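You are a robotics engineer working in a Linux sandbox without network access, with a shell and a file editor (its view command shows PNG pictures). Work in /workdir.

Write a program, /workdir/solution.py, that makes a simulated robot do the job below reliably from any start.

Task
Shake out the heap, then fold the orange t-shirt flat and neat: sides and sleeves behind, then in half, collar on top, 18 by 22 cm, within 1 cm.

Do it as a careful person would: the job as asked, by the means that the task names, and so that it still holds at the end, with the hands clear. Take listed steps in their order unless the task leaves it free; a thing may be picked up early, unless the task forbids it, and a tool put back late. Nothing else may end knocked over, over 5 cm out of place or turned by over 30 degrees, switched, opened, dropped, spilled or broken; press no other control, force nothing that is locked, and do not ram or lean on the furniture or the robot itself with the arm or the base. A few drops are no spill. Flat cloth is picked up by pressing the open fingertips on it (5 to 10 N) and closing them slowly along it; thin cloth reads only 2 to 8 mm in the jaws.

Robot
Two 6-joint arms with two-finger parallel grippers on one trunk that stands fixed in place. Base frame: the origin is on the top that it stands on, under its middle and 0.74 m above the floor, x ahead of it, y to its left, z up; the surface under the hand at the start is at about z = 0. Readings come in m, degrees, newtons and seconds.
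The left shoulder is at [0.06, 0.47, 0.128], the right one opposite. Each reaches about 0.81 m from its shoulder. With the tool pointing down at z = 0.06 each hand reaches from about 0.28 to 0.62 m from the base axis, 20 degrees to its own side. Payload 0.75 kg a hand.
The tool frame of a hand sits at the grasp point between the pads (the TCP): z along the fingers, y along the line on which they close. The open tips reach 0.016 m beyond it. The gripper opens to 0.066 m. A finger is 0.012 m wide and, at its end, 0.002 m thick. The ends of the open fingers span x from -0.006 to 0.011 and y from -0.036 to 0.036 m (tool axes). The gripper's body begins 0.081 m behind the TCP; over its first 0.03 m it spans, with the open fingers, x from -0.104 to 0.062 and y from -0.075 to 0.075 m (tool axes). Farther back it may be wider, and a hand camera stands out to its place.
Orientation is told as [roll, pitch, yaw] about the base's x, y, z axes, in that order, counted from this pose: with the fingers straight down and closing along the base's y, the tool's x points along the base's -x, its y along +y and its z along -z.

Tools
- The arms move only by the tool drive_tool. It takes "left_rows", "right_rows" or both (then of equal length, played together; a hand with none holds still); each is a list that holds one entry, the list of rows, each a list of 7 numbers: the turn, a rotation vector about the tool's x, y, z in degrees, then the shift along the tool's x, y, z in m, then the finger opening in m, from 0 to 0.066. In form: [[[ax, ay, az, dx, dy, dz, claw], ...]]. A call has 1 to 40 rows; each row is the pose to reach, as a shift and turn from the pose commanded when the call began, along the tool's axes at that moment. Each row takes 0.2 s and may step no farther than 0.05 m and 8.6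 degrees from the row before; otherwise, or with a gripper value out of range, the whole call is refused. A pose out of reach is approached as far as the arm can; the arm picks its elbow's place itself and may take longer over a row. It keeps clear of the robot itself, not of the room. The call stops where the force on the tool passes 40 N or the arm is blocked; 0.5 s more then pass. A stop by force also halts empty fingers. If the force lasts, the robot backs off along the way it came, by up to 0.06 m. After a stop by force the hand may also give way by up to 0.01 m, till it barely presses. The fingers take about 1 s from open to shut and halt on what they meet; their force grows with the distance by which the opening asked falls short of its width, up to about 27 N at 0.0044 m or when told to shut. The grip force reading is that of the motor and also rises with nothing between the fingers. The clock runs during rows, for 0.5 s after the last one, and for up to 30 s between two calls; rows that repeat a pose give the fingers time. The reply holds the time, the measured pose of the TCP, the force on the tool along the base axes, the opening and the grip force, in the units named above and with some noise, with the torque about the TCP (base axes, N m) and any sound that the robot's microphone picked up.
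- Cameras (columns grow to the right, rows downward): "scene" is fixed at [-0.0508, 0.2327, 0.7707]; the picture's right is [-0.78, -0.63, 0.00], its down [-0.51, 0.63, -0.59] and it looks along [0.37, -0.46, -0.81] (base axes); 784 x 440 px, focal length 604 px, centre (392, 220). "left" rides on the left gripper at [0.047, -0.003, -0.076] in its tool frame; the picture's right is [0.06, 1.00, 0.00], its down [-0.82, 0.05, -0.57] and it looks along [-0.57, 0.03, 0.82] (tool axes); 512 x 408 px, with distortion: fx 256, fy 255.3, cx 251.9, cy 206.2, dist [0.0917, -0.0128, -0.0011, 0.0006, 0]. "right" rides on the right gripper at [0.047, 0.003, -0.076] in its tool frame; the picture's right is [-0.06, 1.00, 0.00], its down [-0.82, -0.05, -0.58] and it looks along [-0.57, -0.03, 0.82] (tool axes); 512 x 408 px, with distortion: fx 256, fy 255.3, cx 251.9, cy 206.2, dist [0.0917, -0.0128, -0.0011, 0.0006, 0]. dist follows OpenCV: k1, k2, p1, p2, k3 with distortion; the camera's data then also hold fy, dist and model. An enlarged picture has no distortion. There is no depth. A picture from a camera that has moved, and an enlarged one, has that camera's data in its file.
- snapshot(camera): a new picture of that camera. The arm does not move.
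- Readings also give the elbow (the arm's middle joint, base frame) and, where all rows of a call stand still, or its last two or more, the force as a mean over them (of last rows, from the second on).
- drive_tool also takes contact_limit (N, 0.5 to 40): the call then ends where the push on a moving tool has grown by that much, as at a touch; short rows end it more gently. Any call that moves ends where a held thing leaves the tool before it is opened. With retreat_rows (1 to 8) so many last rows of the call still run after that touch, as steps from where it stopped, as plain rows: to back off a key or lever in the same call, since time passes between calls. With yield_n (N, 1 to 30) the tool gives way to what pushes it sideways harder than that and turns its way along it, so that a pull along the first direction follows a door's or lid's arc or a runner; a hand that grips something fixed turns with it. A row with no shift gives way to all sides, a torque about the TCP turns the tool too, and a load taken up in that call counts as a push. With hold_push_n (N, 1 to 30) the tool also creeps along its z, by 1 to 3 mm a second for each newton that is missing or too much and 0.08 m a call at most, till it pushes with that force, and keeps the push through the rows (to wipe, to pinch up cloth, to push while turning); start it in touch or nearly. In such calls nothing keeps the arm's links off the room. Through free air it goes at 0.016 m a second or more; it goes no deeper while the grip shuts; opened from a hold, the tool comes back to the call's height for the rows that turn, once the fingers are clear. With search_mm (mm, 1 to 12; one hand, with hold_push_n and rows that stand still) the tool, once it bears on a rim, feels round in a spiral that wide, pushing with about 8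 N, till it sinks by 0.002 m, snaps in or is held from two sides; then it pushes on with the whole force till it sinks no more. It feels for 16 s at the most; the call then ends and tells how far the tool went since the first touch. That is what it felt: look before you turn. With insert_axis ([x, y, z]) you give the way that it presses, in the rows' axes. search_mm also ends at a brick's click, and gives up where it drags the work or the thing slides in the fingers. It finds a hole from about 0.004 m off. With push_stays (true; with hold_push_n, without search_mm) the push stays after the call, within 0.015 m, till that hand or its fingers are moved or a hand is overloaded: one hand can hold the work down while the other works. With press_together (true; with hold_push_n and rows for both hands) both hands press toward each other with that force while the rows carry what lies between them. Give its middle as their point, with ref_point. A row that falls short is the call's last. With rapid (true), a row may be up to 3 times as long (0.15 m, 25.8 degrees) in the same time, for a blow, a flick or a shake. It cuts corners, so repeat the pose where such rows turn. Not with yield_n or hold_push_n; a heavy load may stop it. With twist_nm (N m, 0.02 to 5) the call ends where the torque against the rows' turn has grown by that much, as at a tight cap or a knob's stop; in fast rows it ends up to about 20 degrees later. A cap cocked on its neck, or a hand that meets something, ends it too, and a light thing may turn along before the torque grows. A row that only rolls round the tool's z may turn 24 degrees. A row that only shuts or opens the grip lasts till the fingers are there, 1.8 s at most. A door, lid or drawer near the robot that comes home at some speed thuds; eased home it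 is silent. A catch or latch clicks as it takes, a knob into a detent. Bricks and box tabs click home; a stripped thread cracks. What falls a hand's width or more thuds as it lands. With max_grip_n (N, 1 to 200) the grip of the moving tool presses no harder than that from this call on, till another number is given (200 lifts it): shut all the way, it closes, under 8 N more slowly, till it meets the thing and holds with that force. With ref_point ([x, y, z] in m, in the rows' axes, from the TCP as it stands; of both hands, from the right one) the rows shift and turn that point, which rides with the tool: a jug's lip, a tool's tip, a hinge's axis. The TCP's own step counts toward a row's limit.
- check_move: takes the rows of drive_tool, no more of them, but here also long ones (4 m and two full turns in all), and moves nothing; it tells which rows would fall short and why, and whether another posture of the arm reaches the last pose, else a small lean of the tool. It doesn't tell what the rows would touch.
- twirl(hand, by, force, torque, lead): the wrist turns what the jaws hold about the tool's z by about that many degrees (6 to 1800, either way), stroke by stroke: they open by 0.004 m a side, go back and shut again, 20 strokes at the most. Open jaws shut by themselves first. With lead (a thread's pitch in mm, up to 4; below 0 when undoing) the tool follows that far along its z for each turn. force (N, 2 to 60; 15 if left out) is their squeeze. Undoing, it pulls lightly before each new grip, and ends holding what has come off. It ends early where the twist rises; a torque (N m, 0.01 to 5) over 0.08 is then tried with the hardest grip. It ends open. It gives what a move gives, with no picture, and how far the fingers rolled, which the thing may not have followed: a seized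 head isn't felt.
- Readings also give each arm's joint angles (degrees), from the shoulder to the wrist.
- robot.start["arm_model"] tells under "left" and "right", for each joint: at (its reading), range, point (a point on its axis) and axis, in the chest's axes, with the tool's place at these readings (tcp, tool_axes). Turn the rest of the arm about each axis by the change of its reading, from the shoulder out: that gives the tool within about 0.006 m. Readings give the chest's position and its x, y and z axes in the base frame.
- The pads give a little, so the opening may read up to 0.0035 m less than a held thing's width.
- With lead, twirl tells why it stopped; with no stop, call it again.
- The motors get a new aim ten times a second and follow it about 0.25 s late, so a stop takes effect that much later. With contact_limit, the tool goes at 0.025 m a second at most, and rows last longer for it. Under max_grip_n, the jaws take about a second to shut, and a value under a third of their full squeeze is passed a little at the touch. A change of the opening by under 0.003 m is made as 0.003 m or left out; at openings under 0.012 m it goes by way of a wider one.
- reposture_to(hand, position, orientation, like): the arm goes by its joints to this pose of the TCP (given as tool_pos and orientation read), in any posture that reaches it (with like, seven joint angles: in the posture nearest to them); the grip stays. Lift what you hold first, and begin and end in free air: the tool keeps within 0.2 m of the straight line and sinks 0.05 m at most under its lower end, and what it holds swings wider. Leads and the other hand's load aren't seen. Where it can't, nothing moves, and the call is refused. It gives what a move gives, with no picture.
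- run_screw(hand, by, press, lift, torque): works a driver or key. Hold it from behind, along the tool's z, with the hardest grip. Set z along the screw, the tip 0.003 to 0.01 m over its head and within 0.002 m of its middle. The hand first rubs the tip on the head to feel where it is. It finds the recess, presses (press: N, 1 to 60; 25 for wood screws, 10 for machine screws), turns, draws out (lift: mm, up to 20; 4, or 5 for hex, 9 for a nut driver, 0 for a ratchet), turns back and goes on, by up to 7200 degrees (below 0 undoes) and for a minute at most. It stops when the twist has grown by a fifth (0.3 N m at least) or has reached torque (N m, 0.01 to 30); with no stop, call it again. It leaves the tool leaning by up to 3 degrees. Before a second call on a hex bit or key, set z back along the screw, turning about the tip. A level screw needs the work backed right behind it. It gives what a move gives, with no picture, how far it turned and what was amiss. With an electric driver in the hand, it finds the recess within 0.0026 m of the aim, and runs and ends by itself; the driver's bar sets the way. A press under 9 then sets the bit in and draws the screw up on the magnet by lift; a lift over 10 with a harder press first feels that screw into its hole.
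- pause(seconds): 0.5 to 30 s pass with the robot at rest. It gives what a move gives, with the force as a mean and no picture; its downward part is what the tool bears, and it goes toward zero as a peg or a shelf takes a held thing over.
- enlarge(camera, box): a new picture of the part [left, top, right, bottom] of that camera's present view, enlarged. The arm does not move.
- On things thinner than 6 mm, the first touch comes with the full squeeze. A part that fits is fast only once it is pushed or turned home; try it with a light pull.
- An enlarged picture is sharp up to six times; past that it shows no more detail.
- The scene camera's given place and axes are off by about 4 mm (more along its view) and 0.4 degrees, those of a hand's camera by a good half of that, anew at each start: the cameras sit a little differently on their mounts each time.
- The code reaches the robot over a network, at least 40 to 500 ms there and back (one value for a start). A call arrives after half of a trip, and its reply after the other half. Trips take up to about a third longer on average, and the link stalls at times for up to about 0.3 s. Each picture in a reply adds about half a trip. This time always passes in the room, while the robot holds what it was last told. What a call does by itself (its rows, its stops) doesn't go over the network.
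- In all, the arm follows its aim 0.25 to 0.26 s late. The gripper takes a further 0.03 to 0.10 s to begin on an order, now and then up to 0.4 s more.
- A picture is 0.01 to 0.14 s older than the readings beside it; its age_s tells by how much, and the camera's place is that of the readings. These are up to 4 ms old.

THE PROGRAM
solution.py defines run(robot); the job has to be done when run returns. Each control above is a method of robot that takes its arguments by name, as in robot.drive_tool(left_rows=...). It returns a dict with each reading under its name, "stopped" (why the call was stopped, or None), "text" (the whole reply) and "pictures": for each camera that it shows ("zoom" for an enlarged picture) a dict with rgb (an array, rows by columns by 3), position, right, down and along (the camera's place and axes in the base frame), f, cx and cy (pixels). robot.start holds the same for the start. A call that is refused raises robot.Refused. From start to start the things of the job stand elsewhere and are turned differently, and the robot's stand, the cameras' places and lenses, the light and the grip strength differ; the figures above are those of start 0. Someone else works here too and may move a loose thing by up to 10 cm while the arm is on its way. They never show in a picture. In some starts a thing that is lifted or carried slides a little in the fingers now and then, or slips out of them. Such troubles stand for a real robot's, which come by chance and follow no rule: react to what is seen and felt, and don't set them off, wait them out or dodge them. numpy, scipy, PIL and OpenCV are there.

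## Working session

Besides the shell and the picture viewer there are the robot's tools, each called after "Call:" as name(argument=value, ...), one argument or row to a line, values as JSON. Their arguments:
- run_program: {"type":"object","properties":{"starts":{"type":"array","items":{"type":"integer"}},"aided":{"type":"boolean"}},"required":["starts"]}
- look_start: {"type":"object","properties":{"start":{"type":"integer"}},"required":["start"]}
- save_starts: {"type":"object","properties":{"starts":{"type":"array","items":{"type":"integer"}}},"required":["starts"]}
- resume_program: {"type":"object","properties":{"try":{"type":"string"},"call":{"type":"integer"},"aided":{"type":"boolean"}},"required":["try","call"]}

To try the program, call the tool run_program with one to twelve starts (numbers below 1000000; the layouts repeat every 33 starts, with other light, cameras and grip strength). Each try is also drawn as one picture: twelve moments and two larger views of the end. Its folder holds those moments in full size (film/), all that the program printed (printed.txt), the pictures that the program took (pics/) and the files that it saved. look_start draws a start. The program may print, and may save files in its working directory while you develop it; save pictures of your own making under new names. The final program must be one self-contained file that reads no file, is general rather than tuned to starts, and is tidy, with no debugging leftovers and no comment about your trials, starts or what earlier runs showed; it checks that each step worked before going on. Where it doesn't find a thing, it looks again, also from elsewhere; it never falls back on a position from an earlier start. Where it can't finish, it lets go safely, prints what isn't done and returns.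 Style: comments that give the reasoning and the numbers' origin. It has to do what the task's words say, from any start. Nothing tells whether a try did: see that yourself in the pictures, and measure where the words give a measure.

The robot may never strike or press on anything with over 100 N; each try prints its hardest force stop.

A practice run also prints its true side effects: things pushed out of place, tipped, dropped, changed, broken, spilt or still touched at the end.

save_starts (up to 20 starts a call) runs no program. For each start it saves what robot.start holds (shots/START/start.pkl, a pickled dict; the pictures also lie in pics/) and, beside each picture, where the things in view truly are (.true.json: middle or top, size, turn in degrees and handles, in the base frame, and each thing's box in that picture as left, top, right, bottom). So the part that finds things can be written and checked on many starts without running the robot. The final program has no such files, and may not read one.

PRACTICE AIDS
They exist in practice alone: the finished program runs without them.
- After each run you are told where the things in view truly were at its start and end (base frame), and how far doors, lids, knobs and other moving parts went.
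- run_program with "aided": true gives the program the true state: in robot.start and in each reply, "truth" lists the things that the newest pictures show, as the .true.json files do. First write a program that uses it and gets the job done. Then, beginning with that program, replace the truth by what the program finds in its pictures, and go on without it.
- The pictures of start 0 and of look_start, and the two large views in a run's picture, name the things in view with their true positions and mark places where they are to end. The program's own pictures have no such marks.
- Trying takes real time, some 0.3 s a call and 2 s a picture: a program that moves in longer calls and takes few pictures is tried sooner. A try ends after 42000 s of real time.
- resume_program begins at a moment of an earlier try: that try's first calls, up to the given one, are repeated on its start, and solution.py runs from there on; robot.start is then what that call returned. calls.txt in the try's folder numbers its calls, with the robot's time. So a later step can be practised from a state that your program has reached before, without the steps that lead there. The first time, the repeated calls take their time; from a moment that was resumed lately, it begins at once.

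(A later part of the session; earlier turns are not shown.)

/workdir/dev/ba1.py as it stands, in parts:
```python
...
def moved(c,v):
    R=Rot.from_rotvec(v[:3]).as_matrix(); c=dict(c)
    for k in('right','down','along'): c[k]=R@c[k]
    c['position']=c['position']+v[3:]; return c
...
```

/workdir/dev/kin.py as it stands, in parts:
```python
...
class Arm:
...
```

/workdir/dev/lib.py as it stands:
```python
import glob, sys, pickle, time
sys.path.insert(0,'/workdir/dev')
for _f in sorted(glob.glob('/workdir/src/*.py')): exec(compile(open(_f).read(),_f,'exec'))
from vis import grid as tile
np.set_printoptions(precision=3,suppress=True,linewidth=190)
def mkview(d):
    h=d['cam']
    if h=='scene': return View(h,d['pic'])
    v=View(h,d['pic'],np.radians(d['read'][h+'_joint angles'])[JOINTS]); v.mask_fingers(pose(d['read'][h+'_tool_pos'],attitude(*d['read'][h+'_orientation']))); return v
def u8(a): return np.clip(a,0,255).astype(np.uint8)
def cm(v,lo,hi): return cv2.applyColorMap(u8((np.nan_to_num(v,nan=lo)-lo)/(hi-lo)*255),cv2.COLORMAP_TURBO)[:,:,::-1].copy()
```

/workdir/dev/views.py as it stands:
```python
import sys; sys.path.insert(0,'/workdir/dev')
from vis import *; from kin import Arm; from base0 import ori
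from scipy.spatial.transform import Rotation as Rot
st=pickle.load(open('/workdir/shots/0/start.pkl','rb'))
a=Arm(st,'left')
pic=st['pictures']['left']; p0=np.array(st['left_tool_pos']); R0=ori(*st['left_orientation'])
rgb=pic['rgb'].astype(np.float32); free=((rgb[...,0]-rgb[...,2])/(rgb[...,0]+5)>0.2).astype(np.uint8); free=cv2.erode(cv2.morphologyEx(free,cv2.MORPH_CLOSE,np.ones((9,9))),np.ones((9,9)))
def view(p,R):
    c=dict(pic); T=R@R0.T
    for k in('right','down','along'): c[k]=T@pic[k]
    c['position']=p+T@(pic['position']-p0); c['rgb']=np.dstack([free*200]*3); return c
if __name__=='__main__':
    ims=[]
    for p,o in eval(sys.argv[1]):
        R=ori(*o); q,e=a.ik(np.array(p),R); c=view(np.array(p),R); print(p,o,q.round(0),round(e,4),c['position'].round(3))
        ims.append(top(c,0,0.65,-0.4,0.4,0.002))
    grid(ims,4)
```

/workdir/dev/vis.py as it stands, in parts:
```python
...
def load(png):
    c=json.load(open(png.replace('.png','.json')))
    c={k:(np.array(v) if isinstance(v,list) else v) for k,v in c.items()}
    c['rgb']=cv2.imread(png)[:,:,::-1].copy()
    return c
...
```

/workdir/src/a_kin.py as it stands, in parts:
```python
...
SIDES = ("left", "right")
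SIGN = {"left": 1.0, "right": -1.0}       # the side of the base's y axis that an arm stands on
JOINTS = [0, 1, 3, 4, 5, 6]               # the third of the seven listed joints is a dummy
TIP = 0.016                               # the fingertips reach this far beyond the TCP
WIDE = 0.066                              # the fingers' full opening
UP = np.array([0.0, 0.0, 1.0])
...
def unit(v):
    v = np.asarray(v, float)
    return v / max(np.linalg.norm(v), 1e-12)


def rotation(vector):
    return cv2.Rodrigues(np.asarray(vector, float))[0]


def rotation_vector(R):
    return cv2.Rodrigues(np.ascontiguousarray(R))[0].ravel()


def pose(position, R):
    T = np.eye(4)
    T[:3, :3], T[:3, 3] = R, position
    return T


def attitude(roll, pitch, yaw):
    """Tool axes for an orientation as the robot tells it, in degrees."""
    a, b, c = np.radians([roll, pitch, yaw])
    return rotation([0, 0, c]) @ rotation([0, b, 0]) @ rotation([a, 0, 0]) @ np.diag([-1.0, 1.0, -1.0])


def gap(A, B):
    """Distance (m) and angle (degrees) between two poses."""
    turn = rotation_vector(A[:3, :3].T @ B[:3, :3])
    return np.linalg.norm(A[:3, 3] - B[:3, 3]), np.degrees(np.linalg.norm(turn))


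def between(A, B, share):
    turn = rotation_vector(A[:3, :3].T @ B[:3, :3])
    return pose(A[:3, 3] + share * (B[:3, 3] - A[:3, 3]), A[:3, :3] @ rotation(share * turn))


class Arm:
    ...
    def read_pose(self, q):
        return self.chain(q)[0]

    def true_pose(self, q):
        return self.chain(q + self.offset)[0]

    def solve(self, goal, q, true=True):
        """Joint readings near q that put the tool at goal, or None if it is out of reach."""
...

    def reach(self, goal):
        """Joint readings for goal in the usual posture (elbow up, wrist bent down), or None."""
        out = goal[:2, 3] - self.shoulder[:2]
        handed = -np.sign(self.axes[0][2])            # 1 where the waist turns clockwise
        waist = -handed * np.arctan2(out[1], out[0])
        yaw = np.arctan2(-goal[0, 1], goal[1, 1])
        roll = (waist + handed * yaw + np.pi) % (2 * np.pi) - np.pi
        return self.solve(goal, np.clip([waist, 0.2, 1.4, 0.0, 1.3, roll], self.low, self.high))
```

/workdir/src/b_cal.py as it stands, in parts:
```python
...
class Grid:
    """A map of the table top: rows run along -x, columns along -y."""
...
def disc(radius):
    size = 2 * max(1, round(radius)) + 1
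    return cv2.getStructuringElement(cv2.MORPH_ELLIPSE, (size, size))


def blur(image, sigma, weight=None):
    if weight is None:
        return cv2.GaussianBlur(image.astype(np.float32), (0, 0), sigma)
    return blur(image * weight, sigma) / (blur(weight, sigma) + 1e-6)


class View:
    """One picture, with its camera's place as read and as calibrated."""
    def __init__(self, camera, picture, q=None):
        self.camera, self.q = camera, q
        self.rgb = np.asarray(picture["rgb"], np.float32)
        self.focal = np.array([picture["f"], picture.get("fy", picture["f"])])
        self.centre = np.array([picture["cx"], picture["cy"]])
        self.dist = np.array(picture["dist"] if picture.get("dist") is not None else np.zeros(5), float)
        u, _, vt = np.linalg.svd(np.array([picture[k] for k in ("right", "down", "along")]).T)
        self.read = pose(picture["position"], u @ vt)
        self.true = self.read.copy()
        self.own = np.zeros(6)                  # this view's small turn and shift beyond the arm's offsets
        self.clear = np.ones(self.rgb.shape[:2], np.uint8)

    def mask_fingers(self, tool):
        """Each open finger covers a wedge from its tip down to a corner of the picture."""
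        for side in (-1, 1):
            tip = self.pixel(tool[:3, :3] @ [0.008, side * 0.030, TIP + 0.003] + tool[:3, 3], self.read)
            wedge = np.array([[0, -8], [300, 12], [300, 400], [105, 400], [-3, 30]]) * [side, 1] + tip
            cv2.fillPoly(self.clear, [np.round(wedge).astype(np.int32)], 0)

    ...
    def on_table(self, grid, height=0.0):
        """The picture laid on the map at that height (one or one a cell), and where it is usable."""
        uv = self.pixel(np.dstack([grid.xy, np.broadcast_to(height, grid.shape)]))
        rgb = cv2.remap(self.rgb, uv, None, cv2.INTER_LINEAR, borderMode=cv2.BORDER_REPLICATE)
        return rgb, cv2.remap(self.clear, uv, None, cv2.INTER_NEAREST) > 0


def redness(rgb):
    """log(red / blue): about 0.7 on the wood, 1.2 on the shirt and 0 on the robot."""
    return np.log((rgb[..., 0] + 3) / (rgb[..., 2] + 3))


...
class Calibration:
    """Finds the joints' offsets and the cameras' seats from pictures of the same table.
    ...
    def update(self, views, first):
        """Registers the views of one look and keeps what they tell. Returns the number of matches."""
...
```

```bash
cd /workdir; cat > /tmp/seg0.py <<'E'
import sys; sys.path.insert(0,'/workdir/dev')
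from lib import *
out={}
for s in (1,2,13,21):
    start,data,moves=pickle.load(open(f'runs/010_start{s}/calib.pkl','rb'))
    arms={h:Arm(start,h) for h in SIDES}; cal=Calibration(arms)
    views=[View(h,start['pictures'][h],np.radians(start[h+'_joint angles'])[JOINTS]) for h in SIDES]
    for v in views: v.mask_fingers(pose(start[v.camera+'_tool_pos'],attitude(*start[v.camera+'_orientation'])))
    views+=[mkview(d) for d in data[:13]]
    print(s,cal.update(views,True))
    out[s]=[v.__dict__ for v in views]
pickle.dump(out,open('/tmp/views010.pkl','wb'))
g=Grid(0.002)
ims=[]
for s in (1,21):
  for d in out[s][2:9:1]:
    v=View.__new__(View); v.__dict__=d
    rgb,us=v.on_table(g); ims.append(u8(rgb*us[...,None])); ims.append(cm(blur(redness(rgb),0.7),0.3,1.6)*us[...,None])
tile(ims[:16],4)
E
python3 /tmp/seg0.py
```

```text
1 5871
2 6789
13 6827
21 6910
```

View /tmp/m.png

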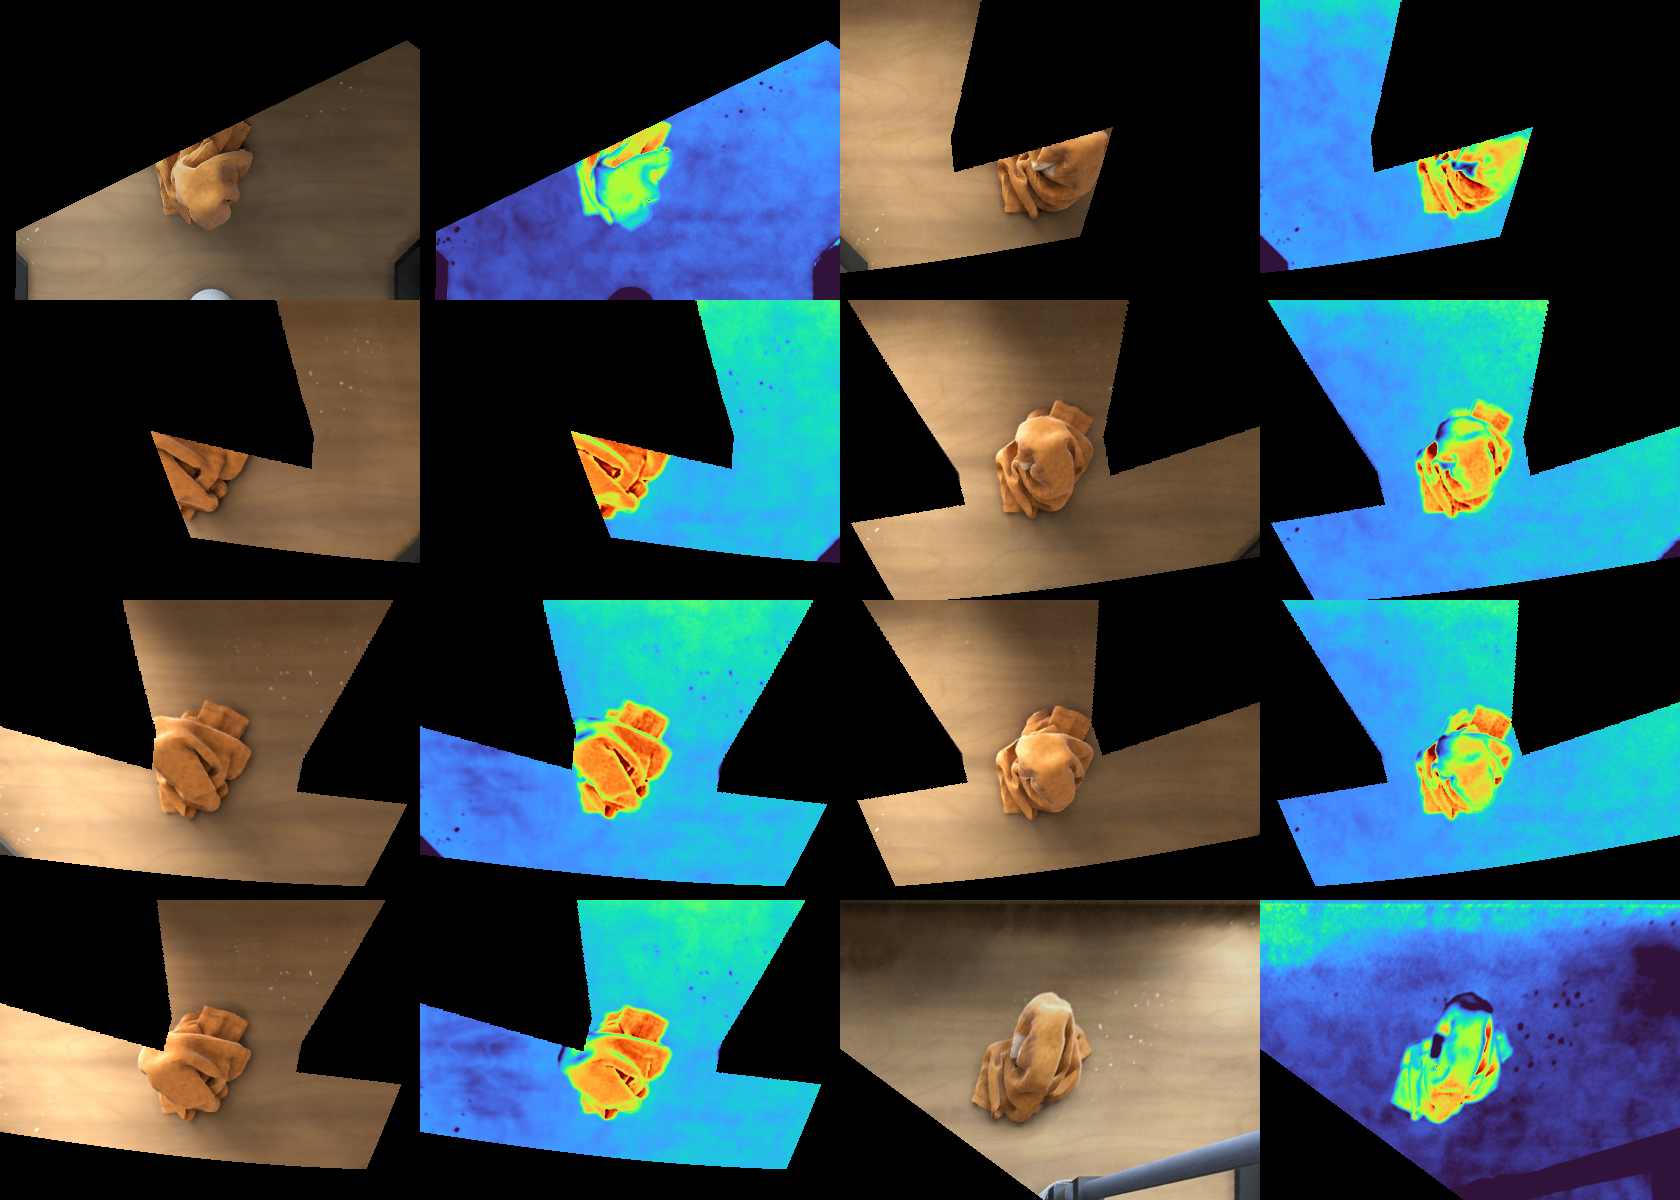

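```bash
cd /workdir; python3 dev/views.py "[((0.20,0.14,0.38),(-20,12,0)),((0.30,0.24,0.33),(0,5,-60)),((0.42,0.17,0.27),(0,0,-115)),((0.33,0.13,0.31),(-15,10,0)),((0.13,0.22,0.36),(-10,15,0)),((0.20,0.30,0.36),(0,10,-70)),((0.40,0.26,0.30),(0,10,-90)),((0.36,0.20,0.30),(0,0,-150))]"; grep -n "right_finger_force\|left_finger_force\|^---\|_width" runs/005_start0/replies.txt runs/006_start0/replies.txt | head -80
```

```text
(0.2, 0.14, 0.38) (-20, 12, 0) [ 56.  -2.  66.  22. 105.  65.] 0.0001 [0.168 0.163 0.46 ]
(0.3, 0.24, 0.33) (0, 5, -60) [ 45.   1.  69.  -1. 115. -16.] 0.0 [0.277 0.274 0.409]
(0.42, 0.17, 0.27) (0, 0, -115) [ 40.  26.  45.  -0. 109. -75.] 0.0 [0.438 0.214 0.345]
(0.33, 0.13, 0.31) (-15, 10, 0) [ 44.  15.  56.  18. 105.  50.] 0.0 [0.296 0.147 0.391]
(0.13, 0.22, 0.36) (-10, 15, 0) [ 61. -17.  84.  19. 110.  69.] 0.0 [0.103 0.231 0.445]
(0.2, 0.3, 0.36) (0, 10, -70) [ 53. -15.  81.  -3. 124. -19.] 0.0 [0.186 0.331 0.443]
(0.4, 0.26, 0.3) (0, 10, -90) [ 36.  15.  57.  -9. 114. -58.] 0.0 [0.397 0.294 0.383]
(0.36, 0.2, 0.3) (0, 0, -150) [  42.   11.   61.   -0.  107. -108.] 0.0001 [0.4   0.226 0.375]grep: runs/005_start0/replies.txt: No such file or directory
grep: runs/006_start0/replies.txt: No such file or directory
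```

View /tmp/m.png

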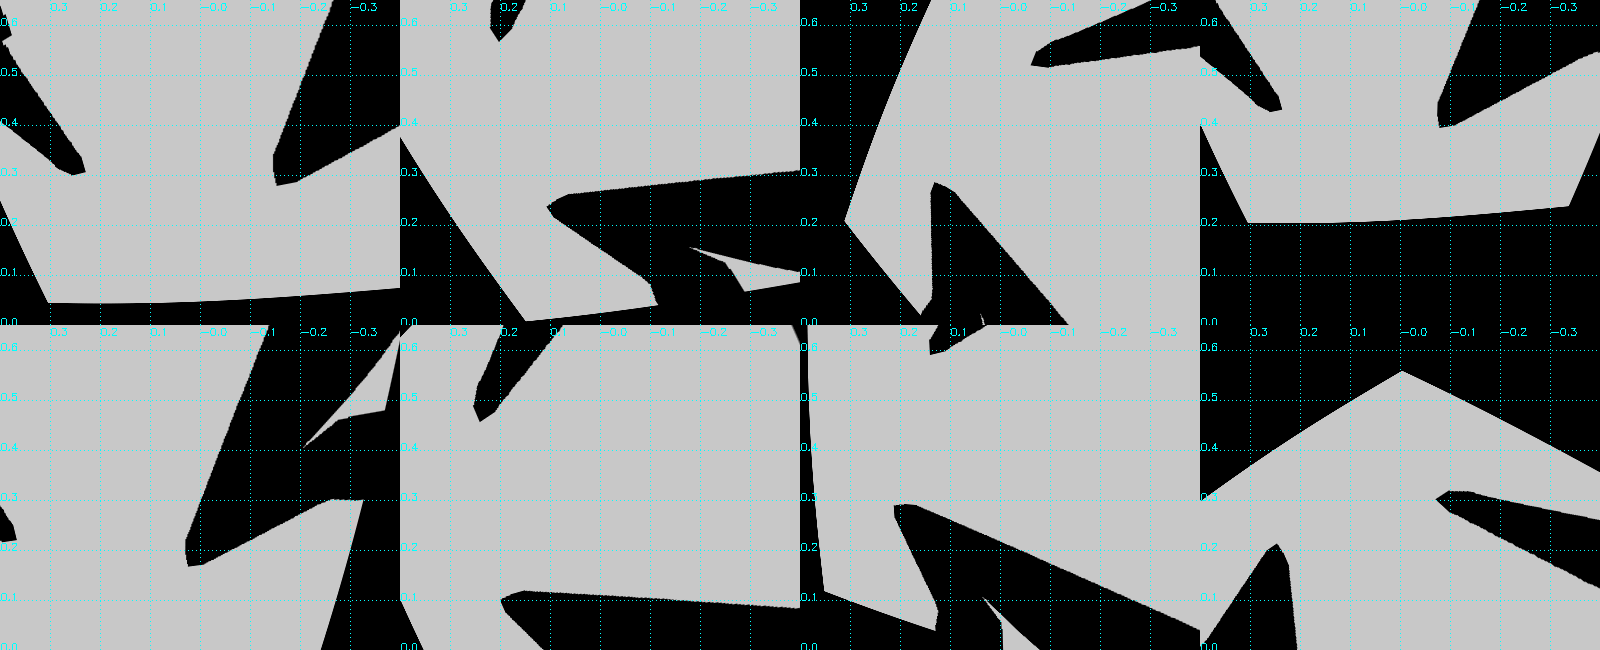

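```bash
cd /workdir; grep -n -A2 "^\[" runs/005_start0/printed.txt | cut -c1-190 | sed -n 1,60p; tail -30 runs/008_start0/replies.txt | cut -c1-300; grep -h -i "reach" runs/010_start1/replies.txt | head
```

```text
2:[{'name': 'orange t-shirt', 'centre': [0.208, -0.078, 0.032], 'corners': [[0.246, -0.199, 0.008], [0.303, -0.129, 0.002], [0.144, 0.026, 0.004], [0.111, -0.02, 0.004]], 'top_z': 0.111, 'ow
3:[] t=2.2 real=2.9 stopped=None pics=[]
4-    left [0.2992, 0.3021, 0.2981] [-0.5, 0.2, 0.4] F [5.0, -4.2, 3.4] w 0.0659 0.1 cmd [0.3 0.3 0.3] q [34.7, -11.4, 0.0, 89.1, 0.5, 102.2, 35.2]
5-    right [0.2097, -0.0774, 0.2992] [-0.7, 9.3, 0.2] F [-4.0, -10.6, -6.9] w 0.0659 0.0 cmd [ 0.208 -0.078  0.3  ] q [65.3, 18.9, 0.0, 50.9, 9.0, 114.5, 68.4]
--
28:[{'name': 'orange t-shirt', 'centre': [0.208, -0.078, 0.032], 'corners': [[0.246, -0.199, 0.008], [0.303, -0.129, 0.002], [0.144, 0.026, 0.004], [0.111, -0.02, 0.004]], 'top_z': 0.111, 'o
29-snap right None 1.6 {'right': (408, 512, 3)}
30-taken
--
36:[{'name': 'orange t-shirt', 'centre': [0.208, -0.078, 0.032], 'corners': [[0.246, -0.199, 0.008], [0.303, -0.129, 0.002], [0.144, 0.026, 0.004], [0.111, -0.02, 0.004]], 'top_z': 0.111, 'o
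37:[] t=3.9 real=2.1 stopped=None pics=[]
38-    left [0.299, 0.3022, 0.298] [-0.5, 0.2, 0.4] F [5.0, -4.2, 2.8] w 0.0659 0.1 cmd [0.3 0.3 0.3] q [34.7, -11.5, 0.0, 89.2, 0.5, 102.2, 35.2]
39-    right [0.2103, -0.0768, 0.1548] [-1.0, 0.0, 0.0] F [3.6, 9.7, 1.2] w 0.0659 0.0 cmd [ 0.208 -0.078  0.16 ] q [69.2, 13.6, 0.0, 86.2, -0.3, 81.1, 69.3]
40:[] t=5.5 real=10.1 stopped=None pics=[]
41-    left [0.2989, 0.3023, 0.298] [-0.4, 0.2, 0.4] F [3.5, -4.3, 2.7] w 0.0659 0.1 cmd [0.3 0.3 0.3] q [34.7, -11.5, 0.0, 89.2, 0.5, 102.2, 35.1]
42-    right [0.2105, -0.0759, 0.0619] [0.1, -0.6, 0.2] F [0.4, 0.1, 3.5] w 0.0659 0.1 cmd [ 0.208 -0.078  0.06 ] q [69.3, 18.4, 0.0, 97.7, -0.5, 63.6, 69.3]
43:[] t=8.6 real=45.4 stopped=None pics=[]
44-    left [0.2987, 0.3026, 0.2979] [-0.4, 0.3, 0.4] F [3.6, -3.3, 3.3] w 0.0659 0.1 cmd [0.3 0.3 0.3] q [34.7, -11.5, 0.0, 89.3, 0.5, 102.3, 35.1]
45-    right [0.2104, -0.0774, 0.0594] [-0.3, -0.6, 0.3] F [-1.0, -3.1, 1.1] w 0.0085 25.6 cmd [ 0.208 -0.078  0.06 ] q [69.3, 18.6, 0.0, 98.0, -0.7, 63.5, 69.3]
--
47:[] t=10.9 real=31.5 stopped=None pics=[]
48-    left [0.2987, 0.3025, 0.2979] [-0.4, 0.3, 0.4] F [3.5, -3.6, 1.7] w 0.0659 0.1 cmd [0.3 0.3 0.3] q [34.7, -11.5, 0.0, 89.3, 0.6, 102.3, 35.1]
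49-    right [0.2467, -0.0728, 0.3384] [-0.5, -0.4, 0.4] F [-6.4, -10.5, -9.1] w 0.0085 24.6 cmd [ 0.258 -0.078  0.4  ] q [65.1, 28.8, 0.0, 25.3, -0.7, 126.2, 64.3]
--
51:[{'name': 'orange t-shirt', 'centre': [0.235, -0.069, 0.257], 'corners': [[0.34, -0.107, 0.236], [0.343, -0.061, 0.224], [0.129, -0.061, 0.102], [0.122, -0.088, 0.184]], 'top_z': 0.365, '
right_finger_force: 0.0
right_joint angles: [40.2, 16.3, 0.0, 39.1, 33.0, 121.6, 61.6]
right_elbow: [0.1679, -0.3791, 0.399]
left joints allow a turn about the tool's z of: [240.0, -100.0]
right joints allow a turn about the tool's z of: [110.0, -230.0]
chest position: [0.0001, -0.0001, 0.1279]
chest axes: [[1.0, 0.0, 0.0], [0.0, 1.0, 0.0], [0.0, 0.0, 1.0]]
--- 
time: 33.2
left_tool_pos: [0.2963, 0.1081, 0.3891]
left_orientation: [-20.8, 19.5, -0.8]
left_force: [-5.0, 4.5, -6.3]
left_wrist_torque: [-0.09, -0.13, 0.01]
left_width: 0.0659
left_finger_force: 0.0
left_joint angles: [44.2, 29.3, 0.0, 17.8, 35.8, 126.0, 70.2]
left_elbow: [0.2019, 0.3309, 0.3609]
left hand out of reach, approached as far as the arm can: row 1 (row 1: joint 5 at its end (1 is at the shoulder); short by 0.009 m and 0.0 degrees)
right_tool_pos: [0.2942, -0.1514, 0.4027]
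right_orientation: [19.7, 19.7, -0.1]
right_force: [-7.7, -7.0, -9.7]
right_wrist_torque: [-0.01, -0.11, 0.0]
right_width: 0.0659
right_finger_force: 0.1
right_joint angles: [40.2, 19.4, 0.0, 31.7, 34.5, 125.1, 64.8]
right_elbow: [0.1789, -0.3701, 0.3911]
left joints allow a turn about the tool's z of: [240.0, -100.0]
right joints allow a turn about the tool's z of: [110.0, -240.0]
chest position: [0.0001, -0.0001, 0.1279]
chest axes: [[1.0, 0.0, 0.0], [0.0, 1.0, 0.0], [0.0, 0.0, 1.0]]
left hand out of reach, approached as far as the arm can: row 2 (row 2: joint 5 at its end (1 is at the shoulder); short by 0.02 m and 8.0 degrees)
right hand out of reach, approached as far as the arm can: row 2 (row 2: joint 5 at its end (1 is at the shoulder); short by 0.02 m and 8.0 degrees)
left hand out of reach, approached as far as the arm can: row 2 (row 2: joint 5 at its end (1 is at the shoulder); short by 0.019 m and 8.0 degrees)
right hand out of reach, approached as far as the arm can: row 2 (row 2: joint 5 at its end (1 is at the shoulder); short by 0.01 m and 4.0 degrees)
left hand out of reach, approached as far as the arm can: row 2 (row 2: joint 5 at its end (1 is at the shoulder); short by 0.029 m and 8.0 degrees)
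right hand out of reach, approached as far as the arm can: row 2 (row 2: joint 5 at its end (1 is at the shoulder); short by 0.029 m and 8.0 degrees)
```

```bash
cd /workdir; cat > src/c_move.py <<'E'


# ---------------------------------------------------------------- moving

class OutOfReach(Exception):
    """A planned path has a pose that an arm cannot take; nothing has moved."""


class Hands:
    """Both arms. Takes true poses, and keeps the joint angles last commanded, as rows start there."""

    def __init__(self, robot):
        self.robot, self.state = robot, robot.start
        self.arms = {side: Arm(robot.start, side) for side in SIDES}
        self.aim = {side: self.joints(side) for side in SIDES}
        self.opening = {side: WIDE for side in SIDES}

    def joints(self, side):
        return np.radians(self.state[f"{side}_joint angles"])[JOINTS]

    def read(self, side):
        return pose(self.state[f"{side}_tool_pos"], attitude(*self.state[f"{side}_orientation"]))

    def where(self, side):
        arm, q = self.arms[side], self.joints(side)
        return arm.true_pose(q) @ np.linalg.inv(arm.read_pose(q)) @ self.read(side)

    def aimed(self, side):
        return self.arms[side].true_pose(self.aim[side])

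    def holds(self, side):
        """Shut on nothing, the jaws read 0; a pinch of the shirt reads 2 mm or more."""
        return self.opening[side] == 0 and self.state[f"{side}_width"] > 0.0008

    def drive(self, paths, **options):
        """Plays lists of (joint angles, opening). Returns False if they were cut short."""
        for first in range(0, len(next(iter(paths.values()))), 40):
            rows = {}
            for side, path in paths.items():
                arm, path = self.arms[side], path[first:first + 40]
                back = np.linalg.inv(arm.read_pose(self.aim[side]))
                steps = [(back @ arm.read_pose(q), opening) for q, opening in path]
                rows[f"{side}_rows"] = [[[*np.degrees(rotation_vector(T[:3, :3])).tolist(), *T[:3, 3].tolist(), float(opening)]
                                         for T, opening in steps]]
                self.aim[side], self.opening[side] = path[-1]
            self.state = self.robot.drive_tool(**rows, **options)
            if self.state["stopped"] or "as far as the arm can" in self.state["text"]:
                self.aim.update({side: self.joints(side) for side in paths})
                return False
        return True

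    def lines(self, routes, pace=0.04, turn=8.0, start=None):
        """Rows along straight legs; routes has for each hand as many (pose, opening) as there are legs."""
        paths = {side: [] for side in routes}
        q = dict(start or self.aim)
        for leg in zip(*routes.values()):
            legs = {side: (self.arms[side].true_pose(q[side]), *end) for side, end in zip(routes, leg)}
            count = max(int(np.ceil(max(np.divide(gap(A, B), (pace, turn))) - 1e-2)) for A, B, _ in legs.values())
            for side, (A, B, opening) in legs.items():
                for k in range(max(count, 1)):
                    q[side] = self.arms[side].solve(between(A, B, (k + 1) / max(count, 1)), q[side])
                    if q[side] is None:
                        raise OutOfReach(side)
                    paths[side].append((q[side], opening))
        return paths

    def follow(self, routes, pace=0.04, turn=8.0, **options):
        return self.drive(self.lines(routes, pace, turn), **options)

    def travel(self, goals, opening=WIDE):
        """Through free air by the joints, which stay in range all the way; a last row lets them settle."""
        ends = {side: self.arms[side].reach(goal) for side, goal in goals.items()}
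        if any(q is None for q in ends.values()):
            raise OutOfReach()
        for count in range(1, 120):
            paths = {side: np.linspace(self.aim[side], q, count + 1) for side, q in ends.items()}
            poses = [[self.arms[side].read_pose(q) for q in path] for side, path in paths.items()]
            if all(np.less(gap(A, B), (0.048, 8.3)).all() for path in poses for A, B in zip(path, path[1:])):
                break
        return self.drive({side: [(q, opening) for q in (*path[1:], path[-1])] for side, path in paths.items()})

    def place(self, side, position, orientation):
        """Goes to a pose as read, whatever was commanded before."""
        q = self.arms[side].reach(pose(position, attitude(*orientation)), true=False)
        self.state = self.robot.reposture_to(hand=side, position=list(position), orientation=list(orientation),
                                             like=np.insert(np.degrees(q), 2, 0.0).tolist())
        self.aim[side] = self.joints(side) if self.state["stopped"] else q

    def view(self, camera):
        picture = self.robot.snapshot(camera=camera)["pictures"][camera]
        if camera == "scene":
            return View(camera, picture)
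        view = View(camera, picture, self.joints(camera))
        view.mask_fingers(self.read(camera), self.state[f"{camera}_width"])
        return view


def heading(angle):
    return np.array([np.cos(angle), np.sin(angle), 0.0])


def grip(point, closing, lean=(0.0, 0.0)):
    """The tool's pose with its fingertips' middle at point and its y along closing.

    The fingers point down, then lean toward the level direction of lean, by its length in degrees.
    """
    y = unit([closing[0], closing[1], 0.0])
    R = rotation(np.radians([lean[1], -lean[0], 0.0])) @ np.array([np.cross(y, -UP), y, -UP]).T
    return pose(np.asarray(point, float) - TIP * R[:, 2], R)


def shifted(T, by):
    return pose(T[:3, 3] + by, T[:3, :3])
E
python3 - <<'E'
import re
p='/workdir/src/a_kin.py'; s=open(p).read()
s=s.replace("def reach(self, goal):","def reach(self, goal, true=True):").replace("self.low, self.high))\n","self.low, self.high), true)\n") if 'def reach(self, goal):' in s else s
open(p,'w').write(s)
p='/workdir/src/b_cal.py'; s=open(p).read()
s=s.replace('def mask_fingers(self, tool):','def mask_fingers(self, tool, opening=WIDE):').replace("[0.008, side * 0.030, TIP + 0.003]","[0.008, side * (opening / 2 - 0.004), TIP + 0.003]")
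s=s.replace('self.rgb = np.asarray(picture["rgb"], np.float32)','self.rgb = np.ascontiguousarray(picture["rgb"], np.uint8)').replace("return rgb, cv2.remap(self.clear","return rgb.astype(np.float32), cv2.remap(self.clear")
open(p,'w').write(s)
E
tail -12 src/a_kin.py; grep -n "true)" src/a_kin.py
cat > /tmp/t.py <<'E'
import sys; sys.path.insert(0,'/workdir/dev')
from lib import *
st=pickle.load(open('shots/0/start.pkl','rb'))
for h in SIDES:
    a=Arm(st,h); s=SIGN[h]
    print(np.degrees(a.low),np.degrees(a.high))
    for p,o in [((0.20,0.30,0.36),(0,8,-70)),((0.20,0.14,0.38),(-20,12,0)),((0.33,0.13,0.31),(-15,10,0)),((0.42,0.17,0.27),(0,0,-115)),((0.3,0.1,0.02),(0,0,90)),((0.3,0.1,0.02),(0,0,180))]:
        q=a.reach(pose([p[0],s*p[1],p[2]],attitude(s*o[0],o[1],s*o[2]))); print(h,None if q is None else np.degrees(q).round())
print(grip([0,0,0],[0,1],(30,0)).round(2), attitude(0,-30,0))
E
python3 /tmp/t.py
```

```text
            step = np.linalg.solve(J.T @ J + 2e-5 * np.eye(6), J.T @ error)
            q = np.clip(q + step * min(1.0, 0.4 / np.abs(step).max()), self.low, self.high)
        return None

    def reach(self, goal, true=True):
        """Joint readings for goal in the usual posture (elbow up, wrist bent down), or None."""
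        out = goal[:2, 3] - self.shoulder[:2]
        handed = -np.sign(self.axes[0][2])            # 1 where the waist turns clockwise
        waist = -handed * np.arctan2(out[1], out[0])
        yaw = np.arctan2(-goal[0, 1], goal[1, 1])
        roll = (waist + handed * yaw + np.pi) % (2 * np.pi) - np.pi
        return self.solve(goal, np.clip([waist, 0.2, 1.4, 0.0, 1.3, roll], self.low, self.high), true)
111:        return self.solve(goal, np.clip([waist, 0.2, 1.4, 0.0, 1.3, roll], self.low, self.high), true)
[-172. -101.   20. -172. -102. -172.] [172.  67. 175. 172. 123. 172.]
left [ 53. -16.  82.  -3. 122. -19.]
left [ 56.  -2.  66.  22. 105.  65.]
left [ 44.  15.  56.  18. 105.  50.]
left [ 40.  26.  45.  -0. 109. -75.]
left [ 57.  26.  95.   0.  59. 147.]
left [  57.   26.   95.   -0.   59. -123.]
[-172. -101.   20. -172. -102. -172.] [172.  67. 175. 172. 123. 172.]
right [ 53. -16.  81.  -3. 122. -19.]
right [ 56.  -2.  66.  22. 105.  65.]
right [ 44.  15.  56.  18. 105.  50.]
right [ 40.  26.  45.  -0. 109. -75.]
right [ 57.  26.  95.   0.  59. 147.]
right [  57.   26.   95.   -0.   59. -123.]
[[-0.87  0.    0.5  -0.01]
 [ 0.    1.    0.    0.  ]
 [-0.5   0.   -0.87  0.01]
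 [ 0.    0.    0.    1.  ]] [[-0.866  0.     0.5  ]
 [ 0.     1.     0.   ]
 [-0.5    0.    -0.866]]
```

```bash
cd /workdir; cat > src/d_see.py <<'E'


# ---------------------------------------------------------------- seeing the shirt

MAP = Grid(0.002, (0.03, 0.60), (-0.40, 0.40))
CLOTH = 0.004                             # the height of the shirt's edge over the table


def wood_level(red, light, usable, cloth):
    """The wood's redness over the whole map. Glare pales it smoothly, and the shirt only adds to it."""
    x, y = np.moveaxis(MAP.xy - [0.3, 0.0], -1, 0)
    terms = np.dstack([np.ones(MAP.shape), x, y, x * x, x * y, y * y, light])[::3, ::3]
    sample, free = red[::3, ::3], (usable & ~cloth)[::3, ::3]
    if free.sum() < 150:
        return None
    wood = free & (sample < np.percentile(sample[free], 20) + 0.2)
    damping = np.diag([0, 0.1, 0.1, 0.02, 0.02, 0.02, 1.0])
    for _ in range(5):
        fit = terms @ np.linalg.solve(terms[wood].T @ terms[wood] + damping, terms[wood].T @ sample[wood])
        wood = free & (sample - fit < 0.1) & (sample - fit > -0.2)
        if wood.sum() < 50:
            return None
    fit += blur((sample - fit) * wood, 5) / (blur(wood, 5) + 0.03)
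    return cv2.resize(fit, (3 * fit.shape[1], 3 * fit.shape[0]))[:MAP.shape[0], :MAP.shape[1]]


def colour_maps(view, cloth, height=CLOTH):
    """How much redder than the wood each cell is (nan if hidden), and whether it is white."""
    rgb, clear = view.on_table(MAP, height)
    red = blur(redness(rgb), 0.6)
    grey = cv2.dilate(cv2.morphologyEx((red < 0.22).astype(np.uint8), cv2.MORPH_OPEN, disc(2)), disc(3)) > 0
    usable = clear & ~grey
    light = blur(np.log(rgb[..., 1] + 10), 15, usable & ~cloth)
    level = wood_level(red, light, usable, cloth)
    if level is None:
        return np.full(MAP.shape, np.nan, np.float32), np.zeros(MAP.shape, bool)
    white = clear & (red < level - 0.15) & (rgb[..., 2] > 1.5 * blur(rgb[..., 2], 15, usable))
    return np.where(usable, red - level, np.nan).astype(np.float32), white


def largest(mask):
    labels, count = ndimage.label(mask)
    return labels == 1 + np.argmax(np.bincount(labels.ravel())[1:]) if count else mask


class Sight:
    """The shirt's footprint from several views.

    One view smears what is high over the table behind it, and its sheen pales parts of the shirt;
    so a cell counts as shirt if about two views in three show it 0.2 redder than the wood.
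    """

    def __init__(self, views):
        self.mask = np.zeros(MAP.shape, bool)
        for _ in range(2):
            near = cv2.dilate(self.mask.astype(np.uint8), disc(6)) > 0
            excess, white = map(np.array, zip(*(colour_maps(view, near) for view in views)))
            seen = np.isfinite(excess).sum(0)
            ranked = np.sort(np.nan_to_num(excess, nan=9.0), 0)
            self.excess = np.take_along_axis(ranked, (seen[None] - 1) * 35 // 100 * (seen > 0), 0)[0]
            self.excess[seen < 2] = 0.0
            self.white = white.sum(0) >= np.maximum(2, 0.6 * seen)
            red = cv2.morphologyEx((self.excess > 0.2).astype(np.uint8), cv2.MORPH_OPEN, disc(2))
            print_on = cv2.dilate(cv2.morphologyEx(self.white.astype(np.uint8), cv2.MORPH_OPEN, disc(2)), disc(4))
            beside = cv2.morphologyEx(red, cv2.MORPH_CLOSE, disc(20))
            self.mask = ndimage.binary_fill_holes(largest((red | (print_on & beside)) > 0))
        self.area = self.mask.sum() * MAP.cell ** 2
E
cat > /tmp/seg1.py <<'E'
import sys; sys.path.insert(0,'/workdir/dev')
from lib import *
out=pickle.load(open('/tmp/views010.pkl','rb'))
def V(d):
    v=View.__new__(View); v.__dict__=d; return v
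sets=[[V(d) for d in out[s][2:]] for s in out]
start,data=None,pickle.load(open('runs/009_start0/calib.pkl','rb'))
st=pickle.load(open('shots/0/start.pkl','rb'))
arms={h:Arm(st,h) for h in SIDES}; cal=Calibration(arms)
data=data if isinstance(data,list) else data[1]
vs=[mkview(d) for d in data if not d.get('box')]
print(len(vs)); vs=vs[::3]
print(cal.update(vs,True)); sets.append(vs)
ims=[]
for vs in sets:
    t=time.time(); S=Sight(vs); print(time.time()-t,S.area)
    st_=np.array([np.where(u[...,None],r,np.nan) for r,u in (v.on_table(MAP,CLOTH) for v in vs)])
    im=u8(np.nan_to_num(np.nanmedian(st_,0)))
    c,_=cv2.findContours(S.mask.astype(np.uint8),cv2.RETR_EXTERNAL,cv2.CHAIN_APPROX_NONE)
    e=cm(S.excess,-0.2,0.7); cv2.drawContours(e,c,-1,(0,0,0),1); e[S.white]=255
    ims+=[im,e]
tile(ims,4)
E
python3 /tmp/seg1.py 2>&1 | grep -v -i warn
```

```text
  im=u8(np.nan_to_num(np.nanmedian(st_,0)))
45
3990
0.7690694332122803 0.026964
0.7441680431365967 0.0194
0.7454447746276855 0.01676
0.7419421672821045 0.0186
0.8320798873901367 0.087672
```

View /tmp/m.png

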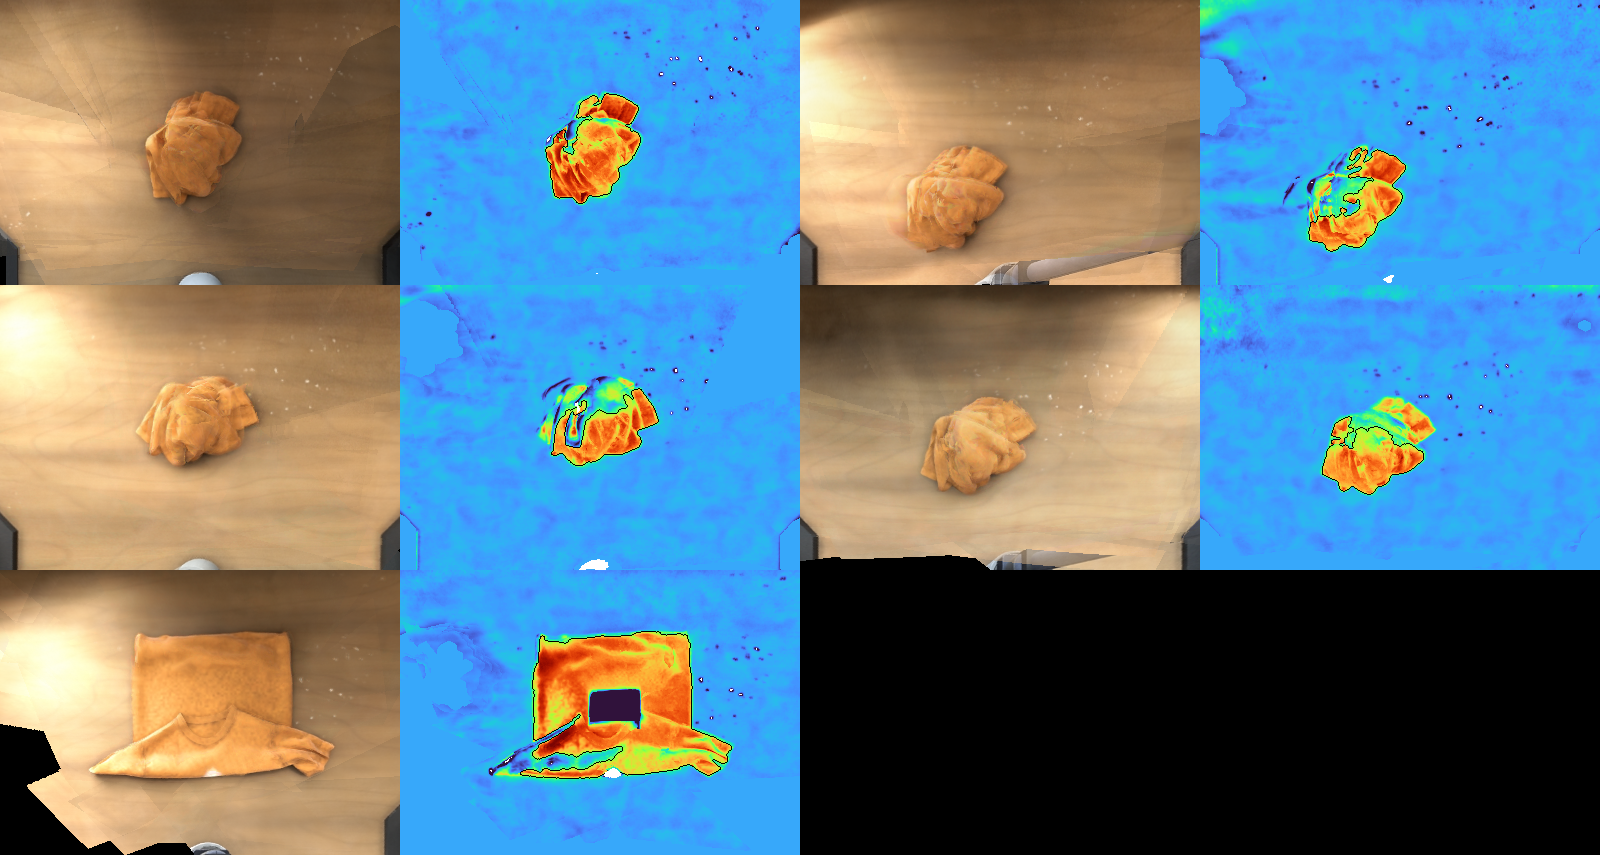

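```bash
cd /workdir; cat > /tmp/seg2.py <<'E'
exec(open('/tmp/seg1.py').read().split('ims=[]')[0])
pickle.dump([[v.__dict__ for v in vs] for vs in sets],open('/tmp/sets.pkl','wb'))
ims=[]
for vs,ks in ((sets[2],(1,3,4,7)),(sets[4],(0,2,5,8))):
  for k in ks:
    v=vs[k]; rgb,us=v.on_table(MAP,CLOTH)
    lin=(rgb/255)**2.2
    ims+=[u8(rgb*us[...,None])[60:260],(cm(blur(redness(rgb),0.6),0.2,1.5)*us[...,None])[60:260],(cm(np.log(rgb[...,0]+10),4.6,5.6)*us[...,None])[60:260],(cm(rgb[...,0]-rgb[...,2],40,180)*us[...,None])[60:260]]
tile(ims,4)
E
python3 /tmp/seg2.py 2>&1 | grep -v -i warn
```

```text
45
3990
```

View /tmp/m.png

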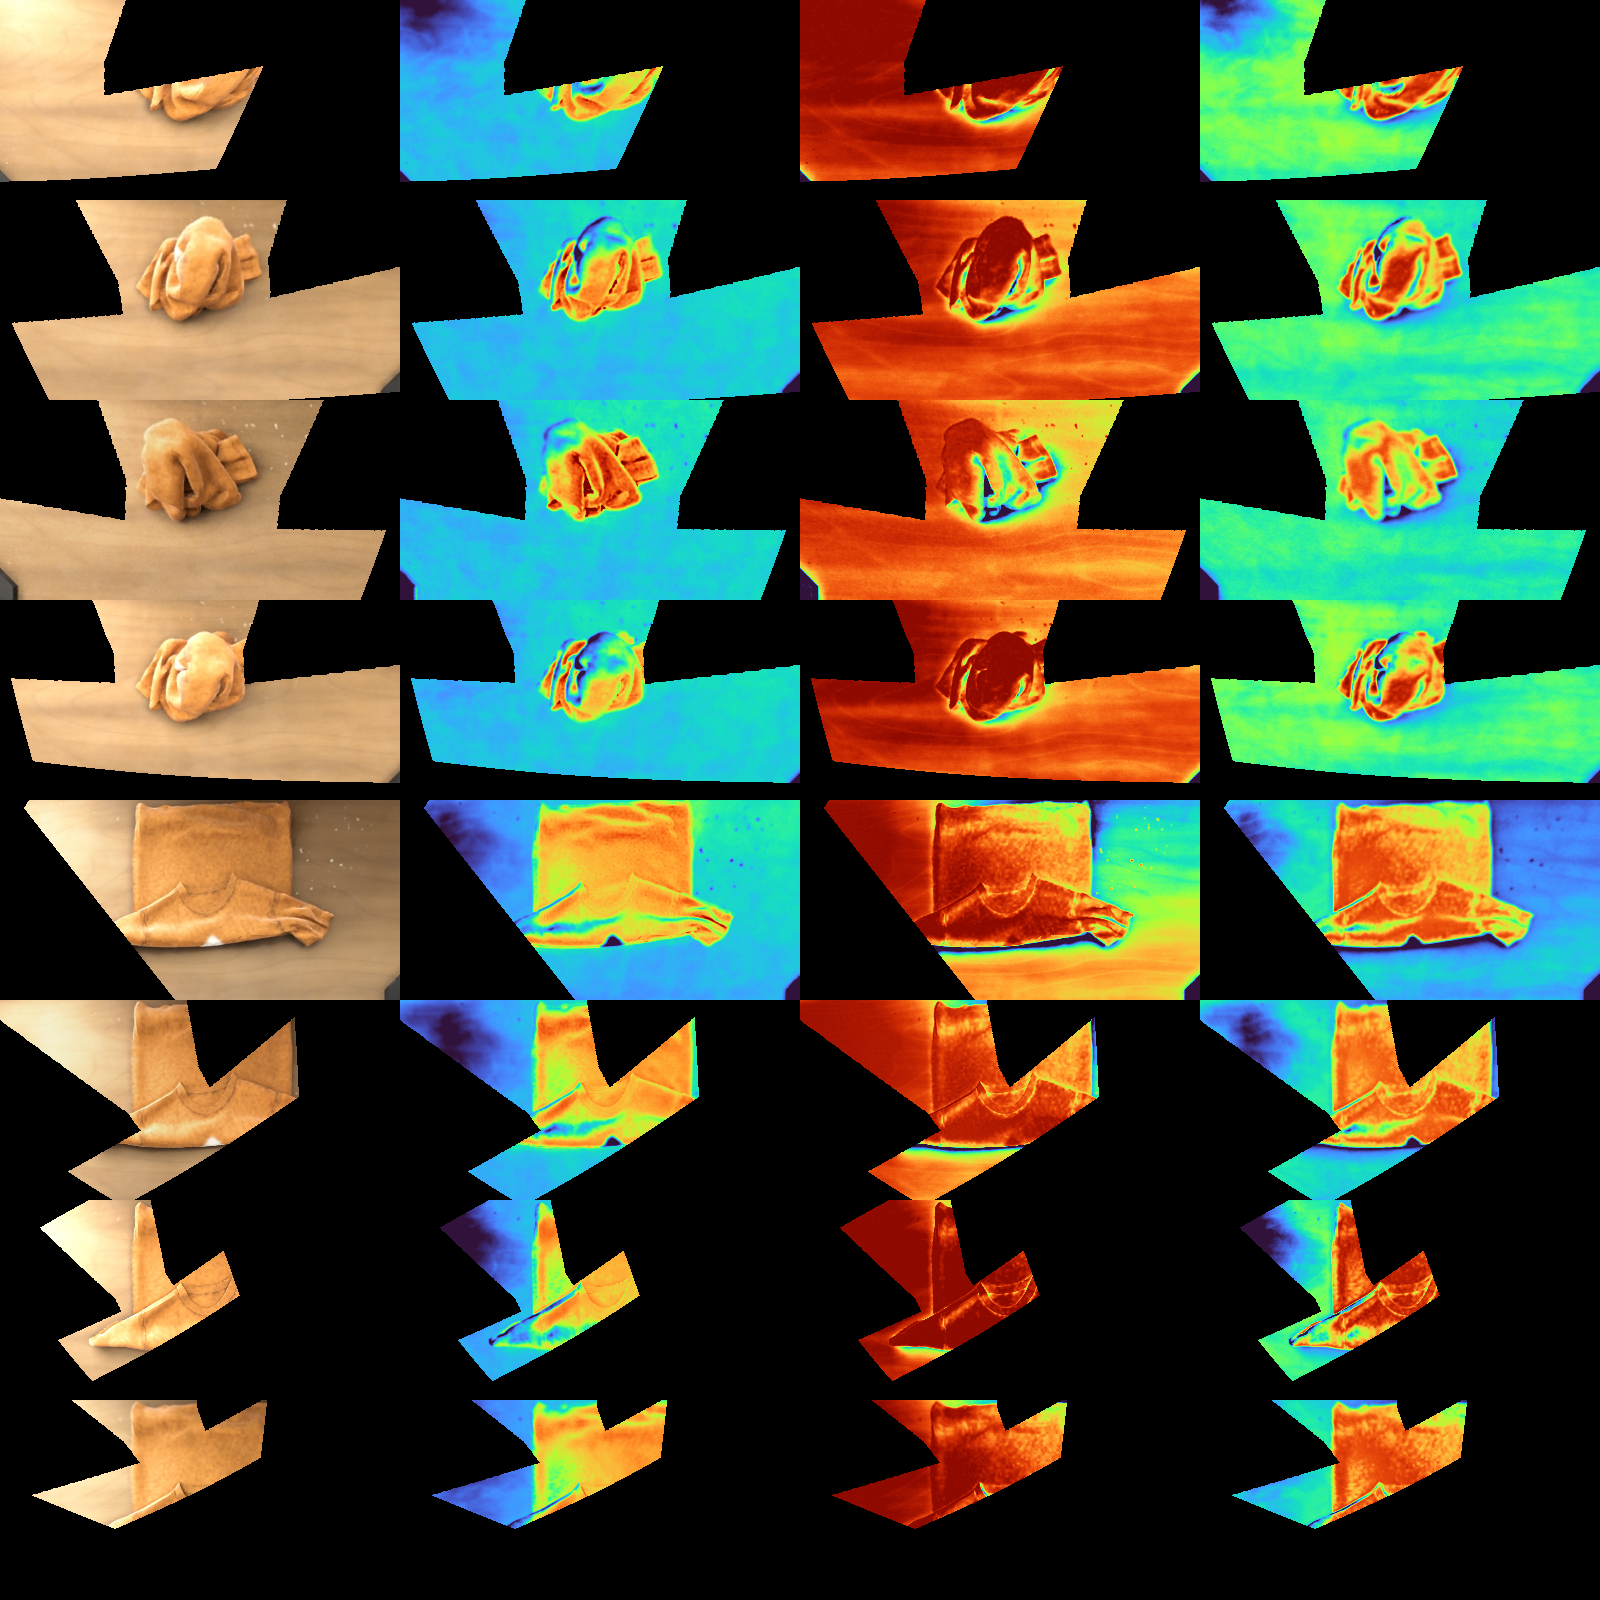

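```bash
cd /workdir; cat > /tmp/seg3.py <<'E'
import sys; sys.path.insert(0,'/workdir/dev')
from lib import *
def V(d):
    v=View.__new__(View); v.__dict__=d; return v
sets=[[V(d) for d in vs] for vs in pickle.load(open('/tmp/sets.pkl','rb'))]
ims=[]
for si in (0,1,2,4):
    vs=sets[si]; S=Sight(vs)
    m=cv2.morphologyEx(S.mask.astype(np.uint8),cv2.MORPH_CLOSE,disc(25))
    inner=cv2.erode(m,disc(6))>0; outer=(cv2.dilate(m,disc(30))==0)&(MAP.xy[...,0]<0.55)&(MAP.xy[...,0]>0.08)&(abs(MAP.xy[...,1])<0.33)
    for cam in('left',):
      P=[np.zeros((400,400,3),np.float32) for _ in range(3)]
      for v in vs:
        if v.camera!=cam: continue
        rgb,us=v.on_table(MAP,CLOTH); rgb=blur(rgb,0.7)
        for ch,mm in((0,inner),(1,outer)):
            c=rgb[mm&us]
            for im,(a,b) in zip(P,[(c[:,1]/256,np.log((c[:,0]+3)/(c[:,2]+3))/1.6),(c[:,1]/256,np.log((c[:,1]+3)/(c[:,2]+3))/1.0),(c[:,0]/256,c[:,2]/256)]):
                np.add.at(im[...,ch],(np.clip(399-b*400,0,399).astype(int),np.clip(a*400,0,399).astype(int)),1)
      ims+=[u8(np.log1p(p)*120) for p in P]
tile(ims,3)
E
python3 /tmp/seg3.py 2>&1 | grep -v -i warn
```

```text
(no output)
```

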